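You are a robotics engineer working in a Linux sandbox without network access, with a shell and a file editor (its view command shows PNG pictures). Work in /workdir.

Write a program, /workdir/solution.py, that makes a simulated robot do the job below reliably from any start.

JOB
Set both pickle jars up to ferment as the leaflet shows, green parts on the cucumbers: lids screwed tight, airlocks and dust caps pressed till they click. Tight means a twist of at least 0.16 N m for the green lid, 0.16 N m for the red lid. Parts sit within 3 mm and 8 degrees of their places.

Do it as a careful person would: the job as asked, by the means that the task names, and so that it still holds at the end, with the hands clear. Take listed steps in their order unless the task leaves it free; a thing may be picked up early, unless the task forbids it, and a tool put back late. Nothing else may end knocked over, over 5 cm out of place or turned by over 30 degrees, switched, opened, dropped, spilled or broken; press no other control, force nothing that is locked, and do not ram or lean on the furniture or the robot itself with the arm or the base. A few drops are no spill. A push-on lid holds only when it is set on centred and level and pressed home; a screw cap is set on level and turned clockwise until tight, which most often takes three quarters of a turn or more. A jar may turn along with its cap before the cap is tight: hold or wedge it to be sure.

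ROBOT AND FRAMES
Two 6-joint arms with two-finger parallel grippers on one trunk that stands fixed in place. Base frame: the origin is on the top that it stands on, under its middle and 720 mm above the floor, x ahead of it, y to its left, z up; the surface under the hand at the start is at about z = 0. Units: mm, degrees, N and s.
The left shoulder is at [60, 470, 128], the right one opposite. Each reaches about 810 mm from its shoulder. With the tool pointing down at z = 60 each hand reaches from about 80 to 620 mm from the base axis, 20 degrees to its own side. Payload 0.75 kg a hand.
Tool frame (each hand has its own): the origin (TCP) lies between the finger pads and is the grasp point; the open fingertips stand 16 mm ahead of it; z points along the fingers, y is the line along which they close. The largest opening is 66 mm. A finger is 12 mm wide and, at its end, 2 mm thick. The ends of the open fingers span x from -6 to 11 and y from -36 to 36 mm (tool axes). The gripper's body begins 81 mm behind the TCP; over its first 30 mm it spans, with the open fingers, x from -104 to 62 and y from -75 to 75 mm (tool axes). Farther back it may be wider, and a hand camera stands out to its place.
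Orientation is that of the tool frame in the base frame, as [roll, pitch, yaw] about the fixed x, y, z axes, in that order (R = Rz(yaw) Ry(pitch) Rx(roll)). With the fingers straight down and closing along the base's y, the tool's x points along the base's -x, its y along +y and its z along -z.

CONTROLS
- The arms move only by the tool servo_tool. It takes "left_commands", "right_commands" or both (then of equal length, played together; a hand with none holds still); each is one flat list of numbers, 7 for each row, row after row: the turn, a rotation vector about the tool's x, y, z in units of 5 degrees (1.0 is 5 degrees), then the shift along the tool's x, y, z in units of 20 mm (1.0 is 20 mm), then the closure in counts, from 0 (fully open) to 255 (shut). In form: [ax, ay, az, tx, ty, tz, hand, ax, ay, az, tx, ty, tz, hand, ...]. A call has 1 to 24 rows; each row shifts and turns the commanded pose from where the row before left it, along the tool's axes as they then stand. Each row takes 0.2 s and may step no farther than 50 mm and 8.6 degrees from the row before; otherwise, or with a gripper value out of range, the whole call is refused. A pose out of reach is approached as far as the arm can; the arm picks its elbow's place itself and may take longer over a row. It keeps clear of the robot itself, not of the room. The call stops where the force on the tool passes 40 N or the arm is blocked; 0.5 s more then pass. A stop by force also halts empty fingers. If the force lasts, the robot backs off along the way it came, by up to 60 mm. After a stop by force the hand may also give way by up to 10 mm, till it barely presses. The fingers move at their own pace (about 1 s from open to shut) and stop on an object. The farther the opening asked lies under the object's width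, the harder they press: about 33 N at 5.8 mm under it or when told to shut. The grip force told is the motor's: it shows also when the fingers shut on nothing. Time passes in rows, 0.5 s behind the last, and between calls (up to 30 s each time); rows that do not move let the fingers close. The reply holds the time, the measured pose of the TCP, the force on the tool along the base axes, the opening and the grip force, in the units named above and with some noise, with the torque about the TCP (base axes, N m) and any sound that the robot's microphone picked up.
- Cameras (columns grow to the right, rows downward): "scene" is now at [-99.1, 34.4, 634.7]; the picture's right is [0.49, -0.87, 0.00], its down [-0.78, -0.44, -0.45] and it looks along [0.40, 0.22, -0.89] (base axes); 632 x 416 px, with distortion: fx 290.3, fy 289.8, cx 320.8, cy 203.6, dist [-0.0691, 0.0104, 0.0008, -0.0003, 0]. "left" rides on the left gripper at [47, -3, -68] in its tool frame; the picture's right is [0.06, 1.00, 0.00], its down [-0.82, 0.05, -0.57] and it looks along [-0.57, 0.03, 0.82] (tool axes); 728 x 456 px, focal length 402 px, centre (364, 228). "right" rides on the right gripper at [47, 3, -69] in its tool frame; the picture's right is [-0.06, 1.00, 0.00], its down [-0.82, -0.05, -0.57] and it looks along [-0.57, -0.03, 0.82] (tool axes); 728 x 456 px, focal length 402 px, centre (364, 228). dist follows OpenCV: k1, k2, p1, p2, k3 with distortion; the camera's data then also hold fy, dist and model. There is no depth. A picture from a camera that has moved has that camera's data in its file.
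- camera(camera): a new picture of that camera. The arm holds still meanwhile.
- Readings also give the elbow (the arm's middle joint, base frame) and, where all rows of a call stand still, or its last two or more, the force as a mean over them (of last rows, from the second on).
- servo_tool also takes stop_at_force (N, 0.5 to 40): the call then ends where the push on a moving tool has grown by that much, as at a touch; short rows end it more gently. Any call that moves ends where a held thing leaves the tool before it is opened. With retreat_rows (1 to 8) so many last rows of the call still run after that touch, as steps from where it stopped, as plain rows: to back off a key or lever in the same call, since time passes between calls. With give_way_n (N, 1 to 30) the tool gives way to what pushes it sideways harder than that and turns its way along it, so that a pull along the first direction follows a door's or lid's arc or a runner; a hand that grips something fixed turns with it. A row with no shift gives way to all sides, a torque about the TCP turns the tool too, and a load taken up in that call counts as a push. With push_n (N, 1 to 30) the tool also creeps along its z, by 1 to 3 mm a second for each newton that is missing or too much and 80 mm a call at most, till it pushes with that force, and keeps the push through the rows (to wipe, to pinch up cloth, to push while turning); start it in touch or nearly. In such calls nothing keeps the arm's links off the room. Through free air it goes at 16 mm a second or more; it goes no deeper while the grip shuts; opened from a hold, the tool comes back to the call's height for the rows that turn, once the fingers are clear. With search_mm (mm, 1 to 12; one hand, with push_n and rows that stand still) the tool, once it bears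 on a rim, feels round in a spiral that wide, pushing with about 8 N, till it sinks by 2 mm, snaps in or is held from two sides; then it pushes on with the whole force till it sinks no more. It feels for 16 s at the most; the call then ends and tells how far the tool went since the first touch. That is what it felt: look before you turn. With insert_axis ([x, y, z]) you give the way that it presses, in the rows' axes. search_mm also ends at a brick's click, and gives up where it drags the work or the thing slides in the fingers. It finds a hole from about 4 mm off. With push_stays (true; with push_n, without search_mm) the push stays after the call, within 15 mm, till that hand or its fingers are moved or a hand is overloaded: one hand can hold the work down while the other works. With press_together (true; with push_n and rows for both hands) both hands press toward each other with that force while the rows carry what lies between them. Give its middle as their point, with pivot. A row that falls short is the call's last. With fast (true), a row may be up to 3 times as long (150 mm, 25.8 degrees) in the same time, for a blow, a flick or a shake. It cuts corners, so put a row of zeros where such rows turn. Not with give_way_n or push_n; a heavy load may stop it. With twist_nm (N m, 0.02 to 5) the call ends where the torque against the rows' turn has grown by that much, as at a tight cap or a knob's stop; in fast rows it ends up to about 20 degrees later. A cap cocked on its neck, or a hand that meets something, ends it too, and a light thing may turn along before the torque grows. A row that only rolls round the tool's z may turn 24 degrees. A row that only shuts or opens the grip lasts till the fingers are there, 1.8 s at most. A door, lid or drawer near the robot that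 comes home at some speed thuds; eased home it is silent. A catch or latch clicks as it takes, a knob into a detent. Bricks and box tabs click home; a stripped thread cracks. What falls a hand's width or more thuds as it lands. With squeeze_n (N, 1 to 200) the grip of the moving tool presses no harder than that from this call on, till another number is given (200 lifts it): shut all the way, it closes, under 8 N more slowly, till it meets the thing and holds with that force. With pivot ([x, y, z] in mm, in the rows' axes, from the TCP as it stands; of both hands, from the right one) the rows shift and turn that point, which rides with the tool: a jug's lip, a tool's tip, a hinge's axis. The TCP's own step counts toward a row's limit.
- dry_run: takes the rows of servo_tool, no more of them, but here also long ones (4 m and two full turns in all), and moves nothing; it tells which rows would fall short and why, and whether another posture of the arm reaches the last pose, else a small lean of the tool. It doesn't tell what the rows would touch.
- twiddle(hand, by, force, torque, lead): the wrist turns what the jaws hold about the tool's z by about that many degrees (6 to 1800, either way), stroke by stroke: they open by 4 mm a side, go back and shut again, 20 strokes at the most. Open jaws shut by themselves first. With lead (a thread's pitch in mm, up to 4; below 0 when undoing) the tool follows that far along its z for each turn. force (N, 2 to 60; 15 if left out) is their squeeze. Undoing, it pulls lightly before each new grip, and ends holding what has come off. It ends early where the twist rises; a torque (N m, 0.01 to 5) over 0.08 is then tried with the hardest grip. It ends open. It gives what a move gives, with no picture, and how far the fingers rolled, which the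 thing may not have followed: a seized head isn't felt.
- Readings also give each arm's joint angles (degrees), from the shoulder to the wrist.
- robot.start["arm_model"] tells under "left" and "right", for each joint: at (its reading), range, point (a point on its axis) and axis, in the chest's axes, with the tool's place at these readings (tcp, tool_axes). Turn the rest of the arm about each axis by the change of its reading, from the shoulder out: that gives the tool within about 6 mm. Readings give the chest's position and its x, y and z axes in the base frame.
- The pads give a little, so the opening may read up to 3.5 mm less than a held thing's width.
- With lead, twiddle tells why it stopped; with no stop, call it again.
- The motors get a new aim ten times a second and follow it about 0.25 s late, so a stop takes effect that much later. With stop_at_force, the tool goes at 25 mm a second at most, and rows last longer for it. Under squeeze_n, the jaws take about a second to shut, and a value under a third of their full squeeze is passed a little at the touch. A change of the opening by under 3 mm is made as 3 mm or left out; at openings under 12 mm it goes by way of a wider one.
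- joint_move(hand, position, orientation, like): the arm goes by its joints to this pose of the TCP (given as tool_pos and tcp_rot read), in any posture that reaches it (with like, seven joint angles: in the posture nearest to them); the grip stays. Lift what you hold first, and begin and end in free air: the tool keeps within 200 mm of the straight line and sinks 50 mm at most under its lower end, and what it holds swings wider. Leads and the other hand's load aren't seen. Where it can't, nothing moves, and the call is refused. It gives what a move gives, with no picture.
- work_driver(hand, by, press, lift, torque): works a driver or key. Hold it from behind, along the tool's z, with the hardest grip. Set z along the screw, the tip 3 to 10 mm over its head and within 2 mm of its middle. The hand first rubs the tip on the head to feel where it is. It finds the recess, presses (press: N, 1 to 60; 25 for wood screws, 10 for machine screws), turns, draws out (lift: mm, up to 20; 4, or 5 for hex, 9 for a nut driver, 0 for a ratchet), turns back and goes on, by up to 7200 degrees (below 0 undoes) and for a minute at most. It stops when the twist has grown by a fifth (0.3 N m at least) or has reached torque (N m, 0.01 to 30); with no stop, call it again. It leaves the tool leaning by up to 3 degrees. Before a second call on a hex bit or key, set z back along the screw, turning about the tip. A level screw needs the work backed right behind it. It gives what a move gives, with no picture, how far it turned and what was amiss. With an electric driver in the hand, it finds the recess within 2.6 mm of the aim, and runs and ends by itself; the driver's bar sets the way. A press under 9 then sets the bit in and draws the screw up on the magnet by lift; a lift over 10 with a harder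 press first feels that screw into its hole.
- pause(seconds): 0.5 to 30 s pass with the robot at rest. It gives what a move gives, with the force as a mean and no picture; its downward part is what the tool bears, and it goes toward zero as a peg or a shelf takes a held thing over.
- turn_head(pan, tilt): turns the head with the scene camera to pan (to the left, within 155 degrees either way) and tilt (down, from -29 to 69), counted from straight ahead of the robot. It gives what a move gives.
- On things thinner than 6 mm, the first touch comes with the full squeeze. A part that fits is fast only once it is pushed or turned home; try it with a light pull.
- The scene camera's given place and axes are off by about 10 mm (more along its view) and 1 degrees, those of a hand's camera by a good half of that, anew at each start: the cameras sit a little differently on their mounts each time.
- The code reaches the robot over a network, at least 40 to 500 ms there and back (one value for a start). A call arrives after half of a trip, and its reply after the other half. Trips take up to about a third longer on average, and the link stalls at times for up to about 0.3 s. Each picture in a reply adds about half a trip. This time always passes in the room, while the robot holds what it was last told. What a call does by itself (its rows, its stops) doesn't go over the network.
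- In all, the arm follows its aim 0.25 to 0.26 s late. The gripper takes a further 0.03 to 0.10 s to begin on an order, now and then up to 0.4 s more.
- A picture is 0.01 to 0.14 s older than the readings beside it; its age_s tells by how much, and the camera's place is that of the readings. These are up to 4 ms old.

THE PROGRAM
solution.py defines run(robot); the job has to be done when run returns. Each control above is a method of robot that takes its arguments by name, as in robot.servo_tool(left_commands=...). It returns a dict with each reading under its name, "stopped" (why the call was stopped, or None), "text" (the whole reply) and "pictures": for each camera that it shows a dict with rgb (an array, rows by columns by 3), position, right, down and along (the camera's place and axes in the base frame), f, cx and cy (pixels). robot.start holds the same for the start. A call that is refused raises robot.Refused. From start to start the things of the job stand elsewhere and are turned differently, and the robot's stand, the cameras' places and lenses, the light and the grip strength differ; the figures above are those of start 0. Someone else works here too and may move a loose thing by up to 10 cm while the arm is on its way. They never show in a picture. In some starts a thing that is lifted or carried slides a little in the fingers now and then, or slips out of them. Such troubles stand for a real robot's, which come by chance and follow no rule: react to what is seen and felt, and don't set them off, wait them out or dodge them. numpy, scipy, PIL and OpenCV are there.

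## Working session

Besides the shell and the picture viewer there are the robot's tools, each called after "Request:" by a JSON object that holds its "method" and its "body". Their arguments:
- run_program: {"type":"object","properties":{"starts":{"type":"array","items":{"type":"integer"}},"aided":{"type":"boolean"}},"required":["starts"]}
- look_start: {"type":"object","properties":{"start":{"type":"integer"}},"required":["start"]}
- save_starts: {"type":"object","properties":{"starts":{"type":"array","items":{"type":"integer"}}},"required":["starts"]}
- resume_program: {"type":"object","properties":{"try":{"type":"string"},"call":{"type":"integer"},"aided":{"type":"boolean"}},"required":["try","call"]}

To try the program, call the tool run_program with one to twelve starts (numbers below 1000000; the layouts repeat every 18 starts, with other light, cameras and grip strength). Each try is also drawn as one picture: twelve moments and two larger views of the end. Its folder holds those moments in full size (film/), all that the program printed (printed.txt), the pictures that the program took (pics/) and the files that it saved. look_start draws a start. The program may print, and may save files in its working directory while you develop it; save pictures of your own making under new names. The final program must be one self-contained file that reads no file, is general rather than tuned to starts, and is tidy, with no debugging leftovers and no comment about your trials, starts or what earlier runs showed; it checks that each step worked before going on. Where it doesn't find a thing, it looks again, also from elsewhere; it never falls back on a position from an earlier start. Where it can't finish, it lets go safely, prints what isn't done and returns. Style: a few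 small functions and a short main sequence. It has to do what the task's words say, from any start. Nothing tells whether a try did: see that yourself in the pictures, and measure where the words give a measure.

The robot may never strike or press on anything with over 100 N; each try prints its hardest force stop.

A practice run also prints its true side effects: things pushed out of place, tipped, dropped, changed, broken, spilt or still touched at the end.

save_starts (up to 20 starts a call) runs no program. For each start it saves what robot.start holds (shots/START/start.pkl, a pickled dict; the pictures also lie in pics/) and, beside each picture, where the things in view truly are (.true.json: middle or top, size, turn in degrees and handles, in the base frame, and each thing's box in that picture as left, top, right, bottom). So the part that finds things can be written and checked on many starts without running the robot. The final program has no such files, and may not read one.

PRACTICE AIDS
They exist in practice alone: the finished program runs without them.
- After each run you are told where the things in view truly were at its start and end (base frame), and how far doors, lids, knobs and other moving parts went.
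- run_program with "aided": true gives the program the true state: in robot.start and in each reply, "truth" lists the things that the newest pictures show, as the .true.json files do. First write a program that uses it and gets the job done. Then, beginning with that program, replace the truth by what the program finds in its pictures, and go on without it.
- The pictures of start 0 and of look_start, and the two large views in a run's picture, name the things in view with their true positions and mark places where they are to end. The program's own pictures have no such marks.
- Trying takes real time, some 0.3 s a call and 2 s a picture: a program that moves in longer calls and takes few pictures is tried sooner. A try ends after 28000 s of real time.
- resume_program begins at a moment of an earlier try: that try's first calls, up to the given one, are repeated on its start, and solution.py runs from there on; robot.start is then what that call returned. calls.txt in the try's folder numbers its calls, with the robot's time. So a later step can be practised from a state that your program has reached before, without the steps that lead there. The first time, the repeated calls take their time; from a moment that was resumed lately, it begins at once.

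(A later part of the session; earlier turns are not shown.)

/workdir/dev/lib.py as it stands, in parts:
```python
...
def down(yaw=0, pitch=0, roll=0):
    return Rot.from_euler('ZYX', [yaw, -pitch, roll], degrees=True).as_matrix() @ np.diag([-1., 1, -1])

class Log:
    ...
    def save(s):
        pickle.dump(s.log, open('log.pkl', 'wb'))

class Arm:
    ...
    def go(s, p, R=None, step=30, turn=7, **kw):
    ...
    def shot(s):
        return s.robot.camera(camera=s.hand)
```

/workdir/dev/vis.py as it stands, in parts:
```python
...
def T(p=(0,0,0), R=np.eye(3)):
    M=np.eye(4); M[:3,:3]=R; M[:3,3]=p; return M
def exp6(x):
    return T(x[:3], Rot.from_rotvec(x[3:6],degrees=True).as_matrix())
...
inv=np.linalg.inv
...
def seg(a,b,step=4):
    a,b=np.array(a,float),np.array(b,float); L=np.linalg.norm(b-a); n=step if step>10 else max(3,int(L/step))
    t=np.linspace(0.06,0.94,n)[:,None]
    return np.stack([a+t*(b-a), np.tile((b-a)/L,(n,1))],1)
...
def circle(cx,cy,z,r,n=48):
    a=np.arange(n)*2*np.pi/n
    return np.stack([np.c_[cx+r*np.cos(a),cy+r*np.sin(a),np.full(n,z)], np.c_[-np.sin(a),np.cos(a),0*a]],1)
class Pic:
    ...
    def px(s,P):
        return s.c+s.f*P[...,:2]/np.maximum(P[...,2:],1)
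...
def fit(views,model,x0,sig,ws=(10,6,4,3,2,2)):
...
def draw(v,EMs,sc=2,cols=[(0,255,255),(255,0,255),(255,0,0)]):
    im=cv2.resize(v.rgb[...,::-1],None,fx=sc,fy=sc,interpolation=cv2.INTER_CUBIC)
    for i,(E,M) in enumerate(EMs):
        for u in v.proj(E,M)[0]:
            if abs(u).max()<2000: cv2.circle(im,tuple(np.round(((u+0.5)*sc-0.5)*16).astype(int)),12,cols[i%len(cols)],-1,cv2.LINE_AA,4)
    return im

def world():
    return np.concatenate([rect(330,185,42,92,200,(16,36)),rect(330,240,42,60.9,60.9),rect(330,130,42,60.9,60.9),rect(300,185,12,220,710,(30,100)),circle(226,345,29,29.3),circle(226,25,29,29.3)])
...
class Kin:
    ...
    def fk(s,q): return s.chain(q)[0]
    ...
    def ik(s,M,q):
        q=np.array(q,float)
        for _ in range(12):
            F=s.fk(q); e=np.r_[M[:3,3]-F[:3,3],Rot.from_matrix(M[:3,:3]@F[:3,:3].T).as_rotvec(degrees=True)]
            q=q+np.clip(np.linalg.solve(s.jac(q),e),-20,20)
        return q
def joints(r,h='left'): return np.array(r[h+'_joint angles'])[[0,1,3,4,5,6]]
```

View /tmp/a.png

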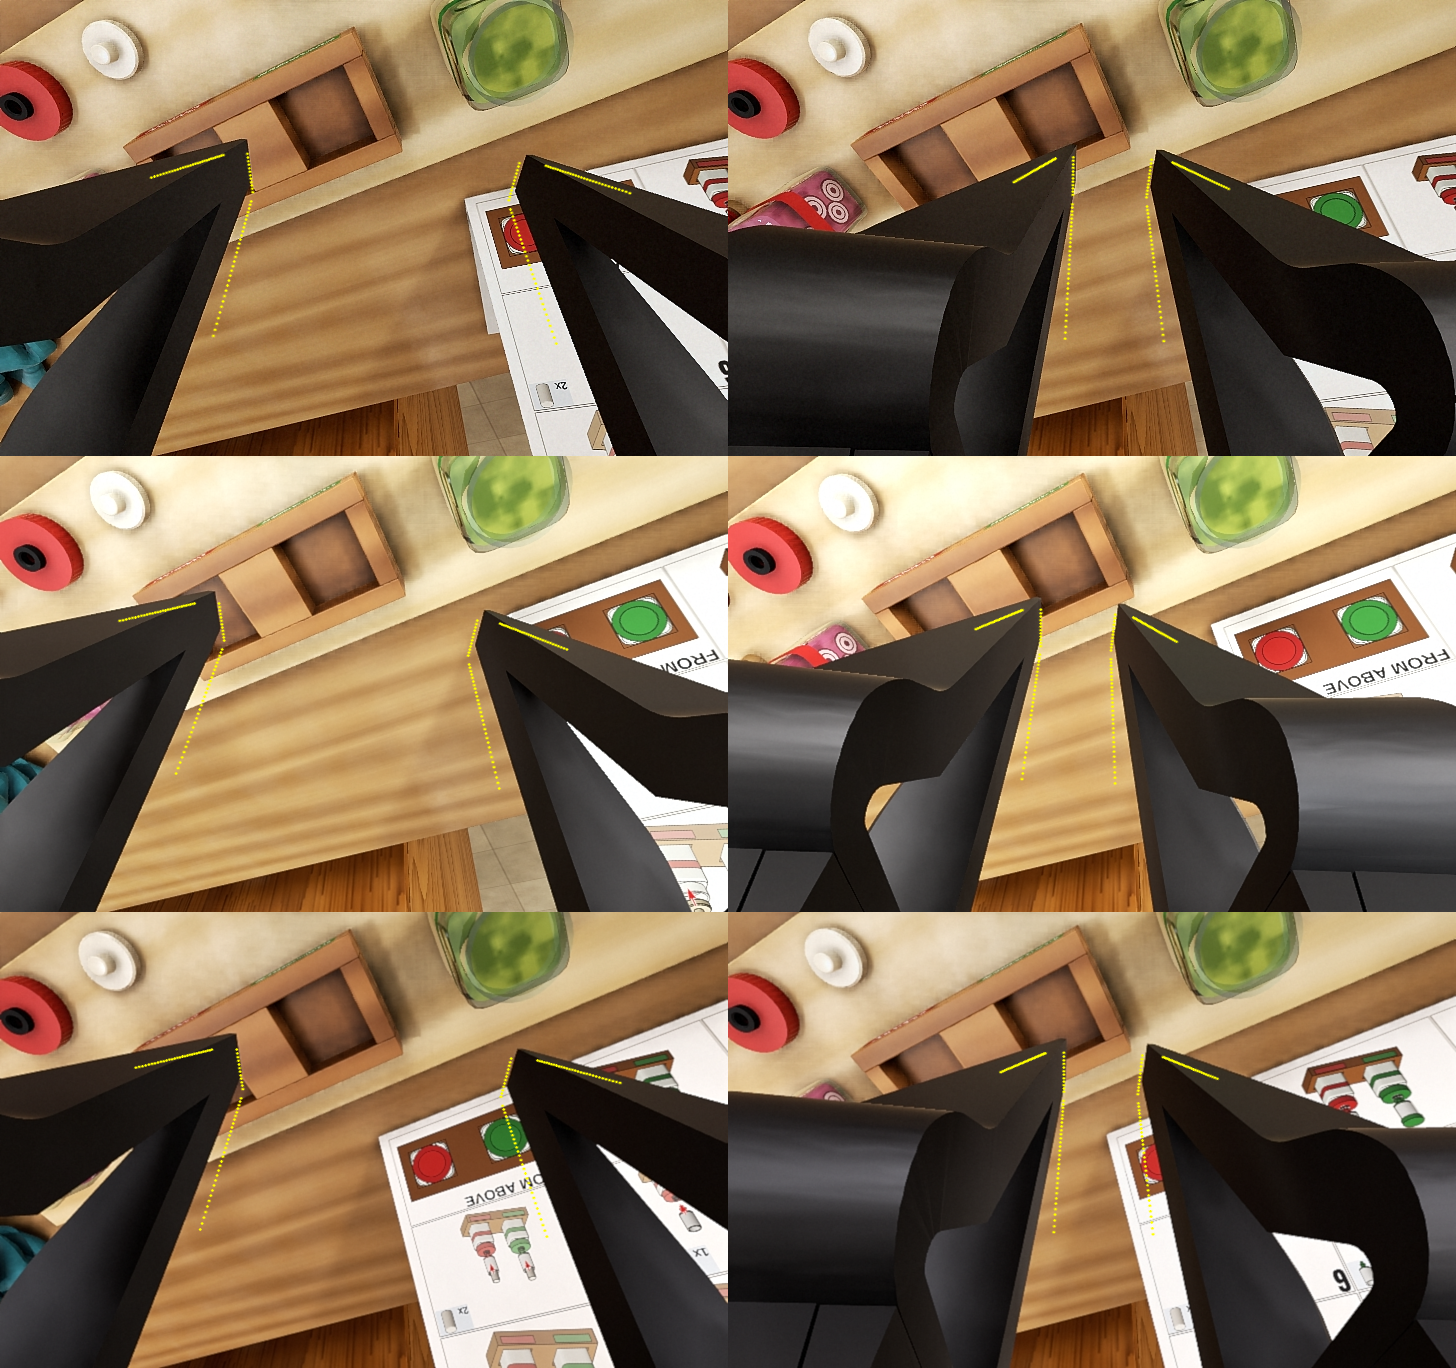

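```bash
cd /workdir/dev; cat > a4.py <<'EOF'
from vis import *
np.set_printoptions(suppress=True,linewidth=200)
mount0=exp6(np.array([47.1,-2.7,-67.4,-28.08,-26.42,83.65]))
dm={0:[-4.16,2.97,-5.16,-0.08,-0.57,1.09],1:[2.37,5.34,-10.14,0.39,0.83,-0.51],2:[-2.21,6.74,-4.35,-0.12,-0.45,1.23]}
views=[];ws=[];sid=[]
for s in range(3):
    log=pickle.load(open(f'../runs/004_start{s}/log.pkl','rb'))
    idx=[i for i,e in enumerate(log) if e['call']=='camera']
    for i in idx[:4]+idx[8:10]:
        views.append(Pic(log[i]['r']['pictures']['left'],False)); ws.append(log[i-1]['r']['left_width']); sid.append(s)
def finger(g,w):
    E=[]
    for sg in (-1,1):
        h=g
        P=lambda x,y,z:[x,sg*(w/2+y),z]
        E+= [seg(P(7,h[0],h[1]),P(-1,h[2],h[3]),12),seg(P(h[4],h[5],12),P(h[6],h[7],-35),30),seg(P(h[8],h[9],13),P(h[10],h[11],-12),30)]
    return np.concatenate(E)
g0=[0,15.5,0,15.5,-2,0,-9,0.5,9,3,14,10]
def model(x): return [(finger(x,w),inv(mount0@exp6(np.array(dm[s])+x[12+6*s:18+6*s]))) for w,s in zip(ws,sid)]
x,info=fit(views,model,g0+[0]*18,[3]*12+([0.05]*3+[0.02]*3)*3,ws=(14,12,10,8,6,4,3,2))
print(x[:12].round(2),'\n',x[12:].reshape(3,6).round(2),info['n'],info['tot'],info['rms'],np.sqrt(np.diag(info['cov']))[:12].round(2))
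x2,info=fit(views,model,x,[3]*12+([1]*3+[0.5]*3)*3,ws=(4,3,2))
print(x2[:12].round(2),'\n',x2[12:].reshape(3,6).round(2),info['n'],info['tot'],info['rms'],np.sqrt(np.diag(info['cov']))[12:18].round(2))
ims=[draw(views[k],[model(x2)[k]],1) for k in (0,3,8,16)]
cv2.imwrite('/tmp/a.png',np.vstack([np.hstack(ims[i:i+2]) for i in (0,2)]))
EOF
python3 a4.py
```

```text
[  0.38  14.97   0.09  14.68  -1.38  -0.05 -18.08   4.67   8.     5.66  12.84  17.04] 
 [[-0.1  -0.2  -0.08  0.05 -0.02 -0.02]
 [-0.19  0.26  0.16 -0.06 -0.05  0.  ]
 [-0.14 -0.08 -0.1   0.02 -0.03  0.01]] 1770 2128 0.28199521133892735 [0.15 0.44 0.13 0.4  0.22 0.09 0.17 0.07 0.14 0.47 0.13 0.41]
[ -0.06  14.63  -0.12  14.45  -1.83   0.16 -18.86   4.95   9.15   2.96  14.24  13.74] 
 [[-1.94 -0.01 -0.43  0.01  0.92 -0.92]
 [-0.57 -0.24  1.14  0.04  0.16 -0.01]
 [-1.92  0.02 -0.59 -0.09  0.95 -0.84]] 2563 2585 0.13615823177219818 [0.1  0.55 0.54 0.29 0.06 0.02]
```

View /tmp/a.png

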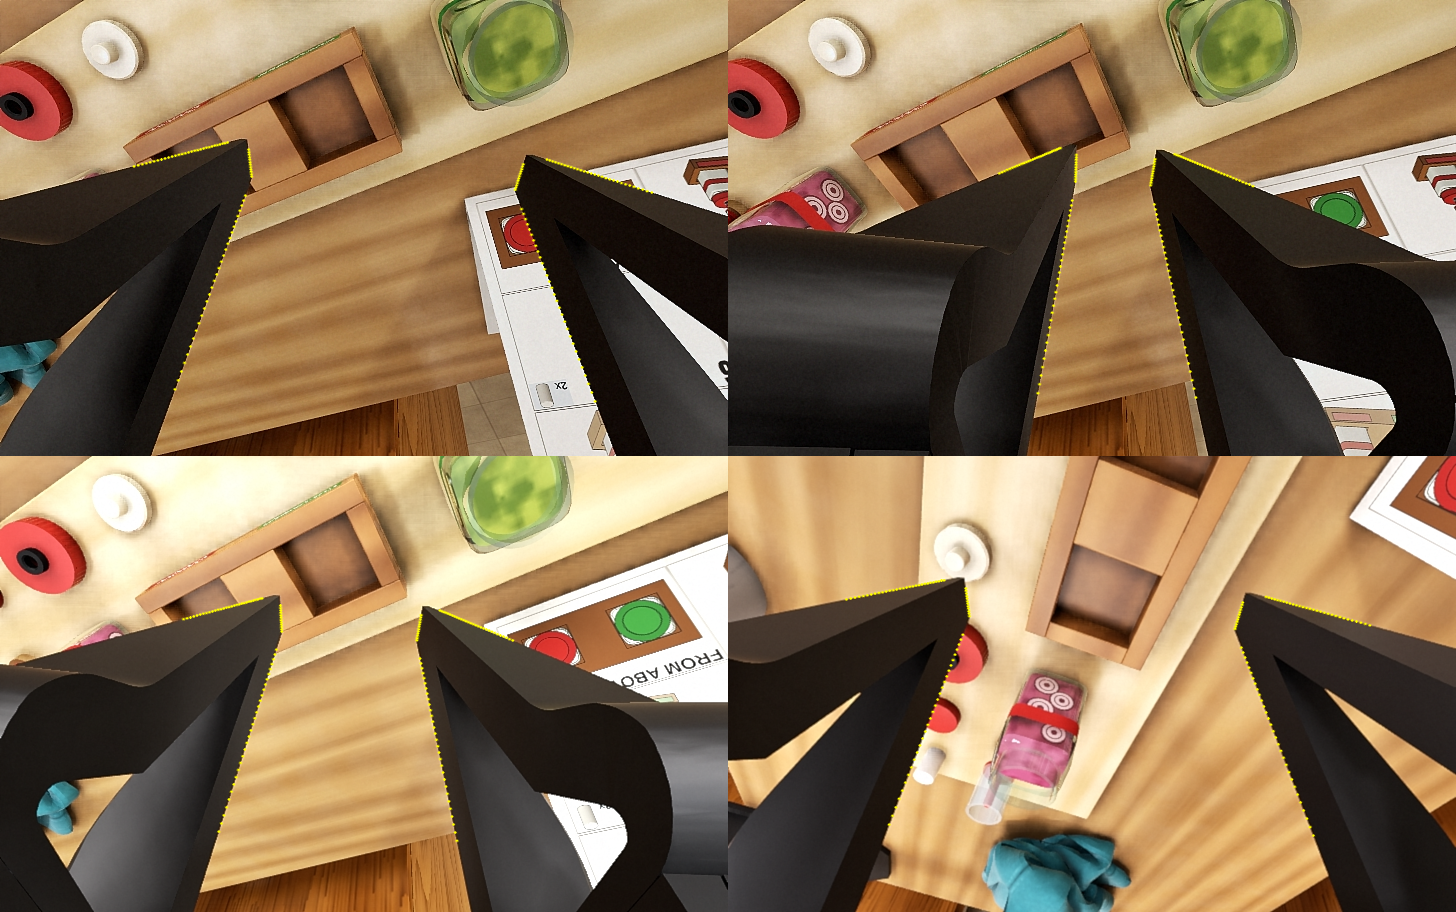

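```bash
cd /workdir
cat > solution.py <<'EOF'
import sys; sys.path.insert(0,'/workdir/dev')
from lib import *
def run(robot):
    robot = Log(robot)
    L = Arm(robot, 'left')
    L.go([280,570,250], down(-90,0))
    L.go([295,540,110], down(-90,35)); L.shot()
    L.go([250,560,75], down(-100,35)); L.shot()
    L.go([250,540,200], down(-60,10))
    L.go([250,420,200], down(-30,10))
    L.go([245,390,130], down(-20,35)); L.shot()
    L.go([235,440,100], down(0,30)); L.shot()
    L.go([245,390,220], down(-20,10))
    L.go([170,280,200], down(-10,25))
    L.go([170,270,70], down(0,35)); L.shot()
    L.go([160,300,60], down(20,30)); L.shot()
    L.go([170,280,200], down(-10,25))
    L.go([300,100,220], down(-60,10))
    L.go([300,70,150], down(-70,25)); L.shot()
    L.go([300,100,220], down(-60,10))
    L.go([230,185,200], down(-50,0))
    L.grip=255
    L.go([230,185,45], down(-50,0))
    L.go(L.p)
    for i in range(12):
        r=L.go(L.p+[0,0,-5]); r=L.go(L.p); r=L.go(L.p)
        if r['stopped'] or abs(r['left_ft_force'][2])>30: break
    L.go([230,185,45]); L.go(L.p)
    r=L.go(L.p+[0,0,-50],step=5,stop_at_force=5); print(r['text'])
    r=L.go(L.p);r=L.go(L.p+[0,0,20])
    r=robot.servo_tool(left_commands=[0,0,0,0,0,0,255]*10,push_n=15); print(r['text'])
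    r=L.go(L.p);r=L.go(L.p+[0,0,20])
    r=robot.servo_tool(left_commands=[0,0,0,0,0,0,255]*4,push_n=12,search_mm=4); print(r['text'])
    r=L.go(L.p);r=L.go(L.p+[0,0,20])
    robot.save()
EOF
```

```text
(no output)
```

Request:
{"method": "run_program", "body": {"starts": [0]}}

```text
start 0: the program ran to its end; ended at 74 s after 54 calls; force stops 0; side effects: none; picture: runs/005_start0/film.png
truly, at the start (base frame, mm): cucumber jar middle [320.0, 365.0, 65.0], turned -90.0 degrees; pickle weight middle [225.0, 255.0, 24.0], turned -90.0 degrees; airlock float middle [220.0, 503.0, 29.0], turned -90.0 degrees; onion jar middle [320.0, 5.0, 65.0], turned -90.0 degrees; pickle weight middle [225.0, 115.0, 24.0], turned -90.0 degrees; airlock float middle [220.0, -133.0, 29.0], turned -90.0 degrees; green lid middle [226.0, 345.0, 24.0], turned -90.0 degrees; green airlock middle [295.0, 460.0, 51.0], turned -90.0 degrees; green dust cap middle [220.0, 433.0, 18.0], turned -90.0 degrees; red lid middle [226.0, 25.0, 24.0], turned -90.0 degrees; red airlock middle [295.0, -90.0, 51.0], turned -90.0 degrees; red dust cap middle [220.0, -63.0, 18.0], turned -90.0 degrees; teal gym shorts middle [409.0, -324.0, 34.0], its own corners (two of the hem, then the upper outer ends) [[363.0, -314.0, 1.0], [372.0, -443.0, 1.0], [476.0, -442.0, 5.0], [502.0, -294.0, 2.0]], the middle of its top edge [429.0, -400.0, 1.0], 18% lying open; jar stand middle [330.0, 185.0, 27.0], turned -90.0 degrees; pickling board middle [300.0, 185.0, 11.0], turned -90.0 degrees; pickling leaflet middle [583.0, 510.0, 133.0], turned -98.0 degrees
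truly, at the end (base frame, mm): cucumber jar middle [320.0, 365.0, 65.0], turned -90.0 degrees; pickle weight middle [225.0, 255.0, 24.0], turned -90.0 degrees; airlock float middle [220.0, 503.0, 29.0], turned -90.0 degrees; onion jar middle [320.0, 5.0, 65.0], turned -90.0 degrees; pickle weight middle [225.0, 115.0, 24.0], turned -90.0 degrees; airlock float middle [220.0, -133.0, 29.0], turned -90.0 degrees; green lid middle [226.0, 345.0, 24.0], turned -90.0 degrees; green airlock middle [295.0, 460.0, 51.0], turned -90.0 degrees; green dust cap middle [220.0, 433.0, 18.0], turned -90.0 degrees; red lid middle [226.0, 25.0, 24.0], turned -90.0 degrees; red airlock middle [295.0, -90.0, 51.0], turned -90.0 degrees; red dust cap middle [220.0, -63.0, 18.0], turned -90.0 degrees; pickling board middle [300.0, 185.0, 11.0], turned -90.0 degrees; jar stand middle [330.0, 185.0, 27.0], turned -90.0 degrees; teal gym shorts middle [409.0, -324.0, 34.0], its own corners (two of the hem, then the upper outer ends) [[363.0, -314.0, 1.0], [372.0, -443.0, 1.0], [476.0, -442.0, 5.0], [502.0, -294.0, 2.0]], the middle of its top edge [429.0, -400.0, 1.0], 18% lying open
ad pan, tilt: [29.5, 63.0]
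stopped in row 7 (left hand): the force on the tool changed by as much as was asked; the commanded pose now lies on the row's line, as far along as the tool got
left cmd [230. 185.  -5.] err [ 1.9  0.4 32.5] [ 0.3 -0.2 -0.2] [1.2, -1.1, 1.2] 0.0 None 54.9
left cmd [230. 185.  15.] err [ 0.   4.  25.6] [ 1.2  0.2 -0.2] [0.2, 0.3, -2.2] 0.0 None 55.8
time_s: 58.5
left_tool_pos: [232.2, 185.0, 27.4]
left_tcp_rot: [179.7, 0.8, 129.8]
left_ft_force: [-1.0, 1.0, 5.3]
left_mean force: [-1.68, 2.74, 10.8]
left_ft_torque: [-0.05, 0.0, -0.02]
left_width: 0.0
left_grip_force: 24.6
left_joint angles: [59.1, 7.6, 0.0, 121.7, -0.5, 50.0, 9.2]
left_elbow: [111.1, 385.1, 417.0]
right_tool_pos: [395.9, -470.4, 203.4]
right_tcp_rot: [-179.9, -0.6, -179.8]
right_ft_force: [0.1, -0.2, 0.2]
right_mean force: [0.06, 0.01, -0.04]
right_ft_torque: [0.01, 0.0, 0.01]
right_width: 66.0
right_grip_force: 0.0
right_joint angles: [0.0, -3.9, 0.0, 99.3, -0.1, 85.2, -0.3]
right_elbow: [98.9, -470.0, 431.0]
left joints allow a turn about the tool's z of: [180.0, -160.0]
chest position: [0.0, 0.1, 128.0]
chest axes: [[1.0, 0.0, 0.0], [0.0, 1.0, 0.0], [0.0, 0.0, 1.0]]
head pan, tilt: [29.5, 63.0]
left cmd [230. 185.  15.] err [ 2.2  0.  12.4] [-0.4 -0.7 -0.2] [-1.2, 1.2, 5.4] 0.0 None 59.4
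left cmd [230. 185.  35.] err [-0.2  4.1  3.1] [ 1.1  0.1 -0.2] [-0.3, -0.5, -2.4] 0.0 None 60.4
time_s: 72.5
left_tool_pos: [229.3, 193.0, 27.6]
left_tcp_rot: [-179.7, 2.4, 129.4]
left_ft_force: [0.8, -9.1, 10.4]
left_mean force: [-1.46, -1.53, 8.62]
left_ft_torque: [0.0, 0.09, 0.04]
left_width: 0.0
left_grip_force: 24.6
left_joint angles: [58.5, 5.4, 0.0, 124.9, 0.0, 47.4, 7.9]
left_elbow: [106.0, 394.9, 421.1]
right_tool_pos: [395.9, -470.4, 203.5]
right_tcp_rot: [-179.9, -0.6, -179.8]
right_ft_force: [0.4, -0.3, 0.2]
right_mean force: [0.01, 0.08, 0.01]
right_ft_torque: [0.01, -0.01, 0.04]
right_width: 66.0
right_grip_force: 0.1
right_joint angles: [0.0, -3.9, 0.0, 99.3, -0.1, 85.2, -0.3]
right_elbow: [98.9, -470.0, 431.0]
left joints allow a turn about the tool's z of: [180.0, -160.0]
the left tool went since the first touch: [-2.5, 8.7, 0.3]
chest position: [0.0, 0.1, 128.0]
chest axes: [[1.0, 0.0, 0.0001], [0.0, 1.0, 0.0001], [-0.0001, -0.0001, 1.0]]
head pan, tilt: [29.5, 63.0]
left cmd [230. 185.  35.] err [-0.7  8.  -7.4] [-2.1 -1.2 -0.6] [0.6, -8.8, 11.2] 0.0 None 73.4
left cmd [230. 185.  55.] err [ -1.3  23.6 -21.9] [ 0.9  0.2 -0.1] [-0.4, -0.4, -2.3] 0.0 None 74.3
```

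```bash
cd /workdir/runs/005_start0; grep -E "^left cmd \[230|^left_(tool_pos|ft_force|mean)" printed.txt | cut -c1-130 | awk 'NR<5 || NR%3==0 || NR>32'; cd pics; python3 -c "
import cv2,numpy as np,glob
ims=[cv2.resize(cv2.imread(f)[::-1,::-1],None,fx=1.3,fy=1.3,interpolation=cv2.INTER_CUBIC) for f in sorted(glob.glob('*left.png'))[1:]]
cv2.imwrite('/tmp/a.png',np.vstack([np.hstack(ims[:2]),np.hstack(ims[2:4]),np.hstack([ims[4],ims[6]])]))"
```

```text
left cmd [230. 185. 200.] err [ 3.3 -1.2 -3.5] [ 0.4 -0.2 -0.2] [2.3, -2.6, -0.6] 66.0 None 30.4
left cmd [230. 185.  45.] err [2.1 0.7 3.7] [ 0.1 -0.3 -0.3] [-0.4, -0.8, 1.0] 0.0 None 32.4
left cmd [230. 185.  45.] err [2.  0.9 2.8] [ 0.2 -0.4 -0.3] [0.5, 0.1, 1.8] 0.0 None 33.3
left cmd [230. 185.  40.] err [2.4 0.5 3.6] [ 0.2 -0.4 -0.3] [0.7, -0.1, 1.8] 0.0 None 34.2
left cmd [230. 185.  40.] err [2.2 0.7 3.3] [ 0.3 -0.3 -0.3] [-0.2, -0.7, 1.2] 0.0 None 36.1
left cmd [230. 185.  35.] err [2.5 0.3 3.2] [ 0.2 -0.4 -0.3] [0.2, -0.5, 1.4] 0.0 None 38.9
left cmd [230. 185.  30.] err [2.4 0.4 3.7] [ 0.2 -0.4 -0.3] [0.1, -0.2, 1.8] 0.0 None 41.7
left cmd [230. 185.  25.] err [2.6 0.4 2.9] [ 0.3 -0.3 -0.3] [0.9, 0.1, 1.1] 0.0 None 44.5
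left cmd [230. 185.  20.] err [2.6 0.3 7.1] [ 0.2 -0.4 -0.3] [-3.3, 5.6, 19.0] 0.0 None 47.3
left cmd [230. 185.  15.] err [ 2.6  0.3 12.1] [-0.  -0.4 -0.3] [-6.9, 12.2, 35.2] 0.0 None 50.1
left cmd [230. 185.  -5.] err [ 1.8  0.6 32.5] [ 0.4 -0.2 -0.2] [-0.5, 1.4, -0.9] 0.0 stopped in row 7 (left hand): the force on t
left cmd [230. 185.  -5.] err [ 1.9  0.4 32.5] [ 0.3 -0.2 -0.2] [1.2, -1.1, 1.2] 0.0 None 54.9
left_ft_force: [-1.0, 1.0, 5.3]
left cmd [230. 185.  35.] err [-0.2  4.1  3.1] [ 1.1  0.1 -0.2] [-0.3, -0.5, -2.4] 0.0 None 60.4
left_tool_pos: [229.3, 193.0, 27.6]
left_ft_force: [0.8, -9.1, 10.4]
left_mean force: [-1.46, -1.53, 8.62]
left cmd [230. 185.  35.] err [-0.7  8.  -7.4] [-2.1 -1.2 -0.6] [0.6, -8.8, 11.2] 0.0 None 73.4
left cmd [230. 185.  55.] err [ -1.3  23.6 -21.9] [ 0.9  0.2 -0.1] [-0.4, -0.4, -2.3] 0.0 None 74.3
```

View /tmp/a.png

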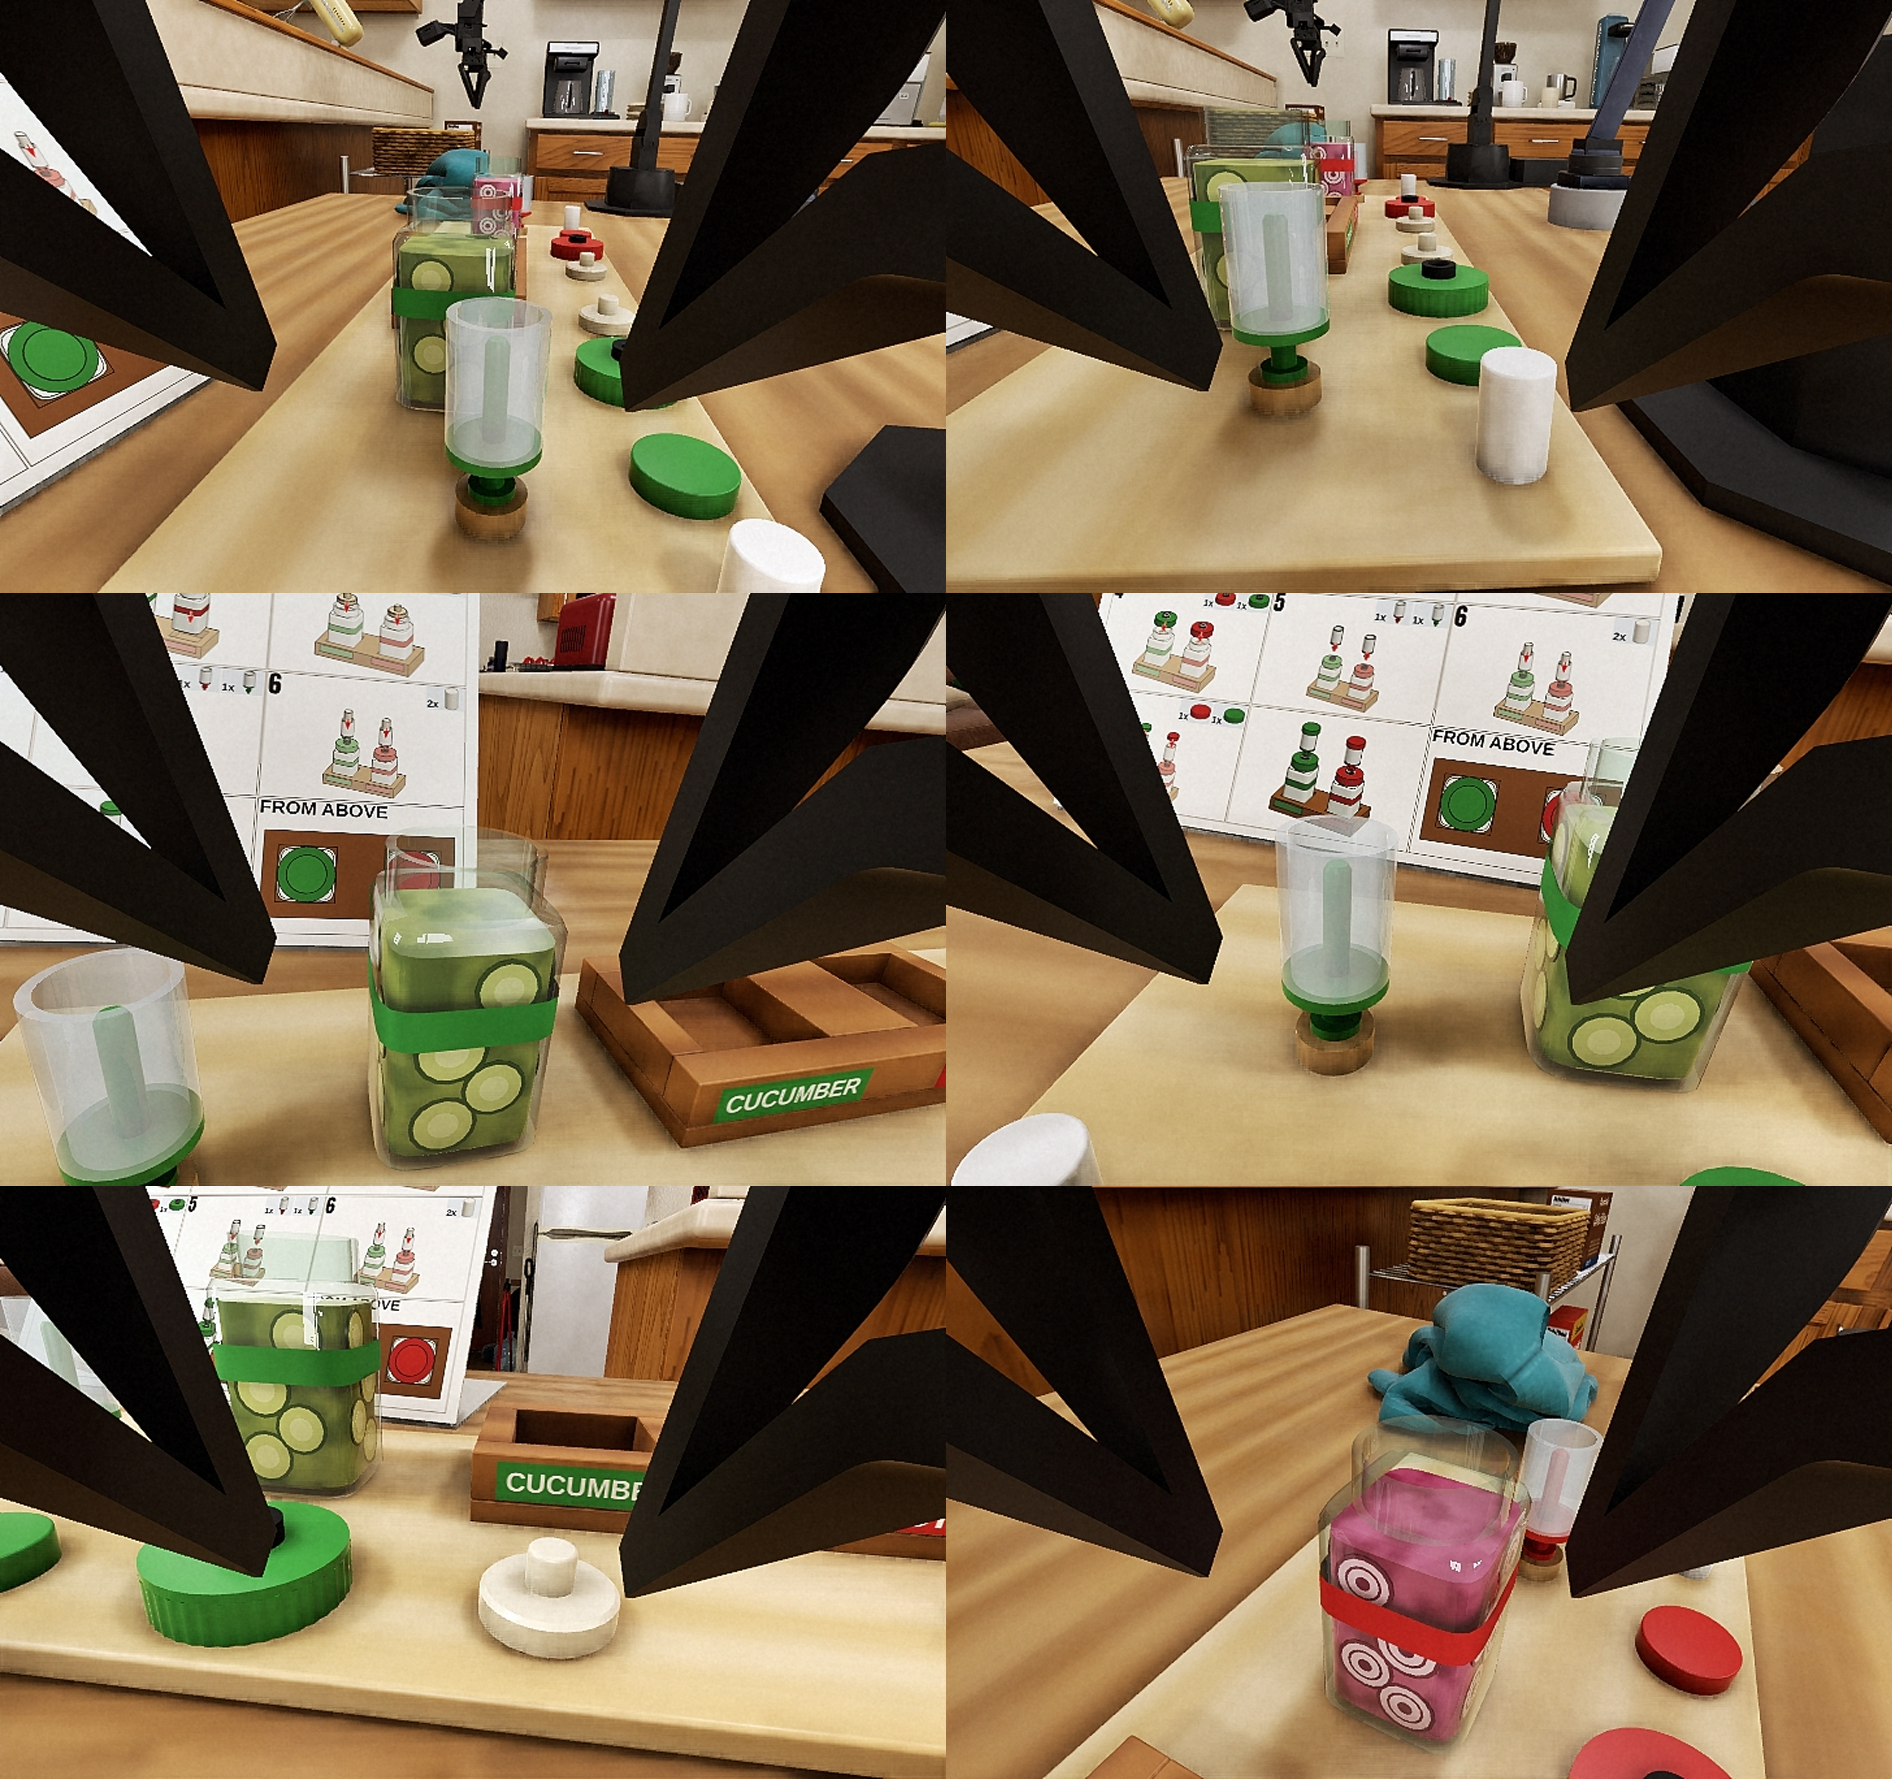

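```bash
cd /workdir/dev; cat > a5.py <<'EOF'
from vis import *
np.set_printoptions(suppress=True,linewidth=200)
mount0=exp6(np.array([47.1,-2.7,-67.4,-28.08,-26.42,83.65]))
off=np.array([-1.07,-0.04,-0.06,2.26,0.59,2.15]); dm=np.array([-4.16,2.97,-5.16,-0.08,-0.57,1.09])
V=[]
def add(K,pic):
    v=Pic(pic); q=K.ik(v.T@inv(mount0),add.q); add.q=q
    G=K.fk(q+off)@mount0@exp6(dm); E=world()
    x,info=fit([v],lambda x:[(E,exp6(x)@inv(G))],[0]*6,[1]*3+[0.3]*3,ws=(5,4,3,2))
    v.C=inv(exp6(x)@inv(G)); v.G=G; print(x.round(2),info['n'],info['tot']); V.append(v)
log=pickle.load(open('../runs/005_start0/log.pkl','rb')); K=Kin(log[0]['r'])
for i,e in enumerate(log):
    if e['call']=='camera': add.q=joints(log[i-1]['r']); add(K,e['r']['pictures']['left'])
add.q=K.at
for r in pickle.load(open('../runs/003_start0/log.pkl','rb'))[4:]: add(K,r['pictures']['left'])
pickle.dump(V,open('/tmp/V.pkl','wb'))
def section(v,c,r,z0,z1,sc=6,d=None):
    if d is None:
        d=np.r_[c,0]-v.C[:3,3]; d[2]=0; d/=np.linalg.norm(d)
    t=np.array([d[1],-d[0],0])
    a,z=np.meshgrid(np.arange(-r,r,1/sc),np.arange(z1,z0,-1/sc))
    P=np.r_[c,0]+a[...,None]*t+z[...,None]*[0,0,1]
    M=inv(v.C); u=v.px(P@M[:3,:3].T+M[:3,3])
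    im=cv2.remap(v.rgb[...,::-1].copy(),u[...,0].astype('f4'),u[...,1].astype('f4'),cv2.INTER_CUBIC)
    for zz in range(int(z0)//10*10+10,int(z1),10):
        y=int((z1-zz)*sc); cv2.line(im,(0,y),(14,y),(255,0,0)); cv2.putText(im,str(zz),(14,y+4),0,0.4,(255,0,0))
        for aa in range(-30,31,10): cv2.circle(im,(int((aa+r)*sc),y),1,(255,0,255),-1)
    return im
ims=[section(V[1],(295,460),25,5,125),section(V[3],(295,460),25,5,125),section(V[4],(320,365),42,5,125),section(V[5],(320,365),42,5,125),section(V[6],(320,5),42,5,125)]
cv2.imwrite('/tmp/a.png',np.hstack(ims))
EOF
python3 a5.py
```

```text
[-1.56 -0.33 -0.43 -0.02  0.01  0.09] 309 443
[-1.48 -0.37 -0.95  0.    0.02  0.06] 283 369
[-0.36 -0.77 -0.83  0.03 -0.19  0.13] 142 155
[ 0.14  0.42 -0.76  0.19  0.13 -0.18] 46 67
[-0.17 -0.38 -0.45 -0.18 -0.22  0.17] 110 144
[-0.21 -1.98 -1.56 -0.38 -0.13  0.17] 85 100
[ 0.34 -0.58  0.29 -0.06  0.12  0.11] 84 90
[-0.47  0.23 -0.74  0.17  0.   -0.21] 161 165
[ 0.09 -0.25 -1.29  0.18 -0.02 -0.07] 74 78
[-0.32 -0.05 -1.06  0.13  0.01 -0.07] 138 142
[ 0.27  1.   -0.23  0.18 -0.05 -0.15] 194 207
[ 0.4   0.62  0.33  0.06 -0.04 -0.04] 201 207
[-0.45  1.01 -0.31  0.02 -0.06 -0.14] 201 227
[-0.7   0.17 -1.    0.05 -0.15 -0.12] 223 244
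[-0.28 -0.91 -1.15 -0.05 -0.07 -0.05] 90 104
[-0.13 -0.23  0.54  0.05  0.05 -0.09] 41 49
```

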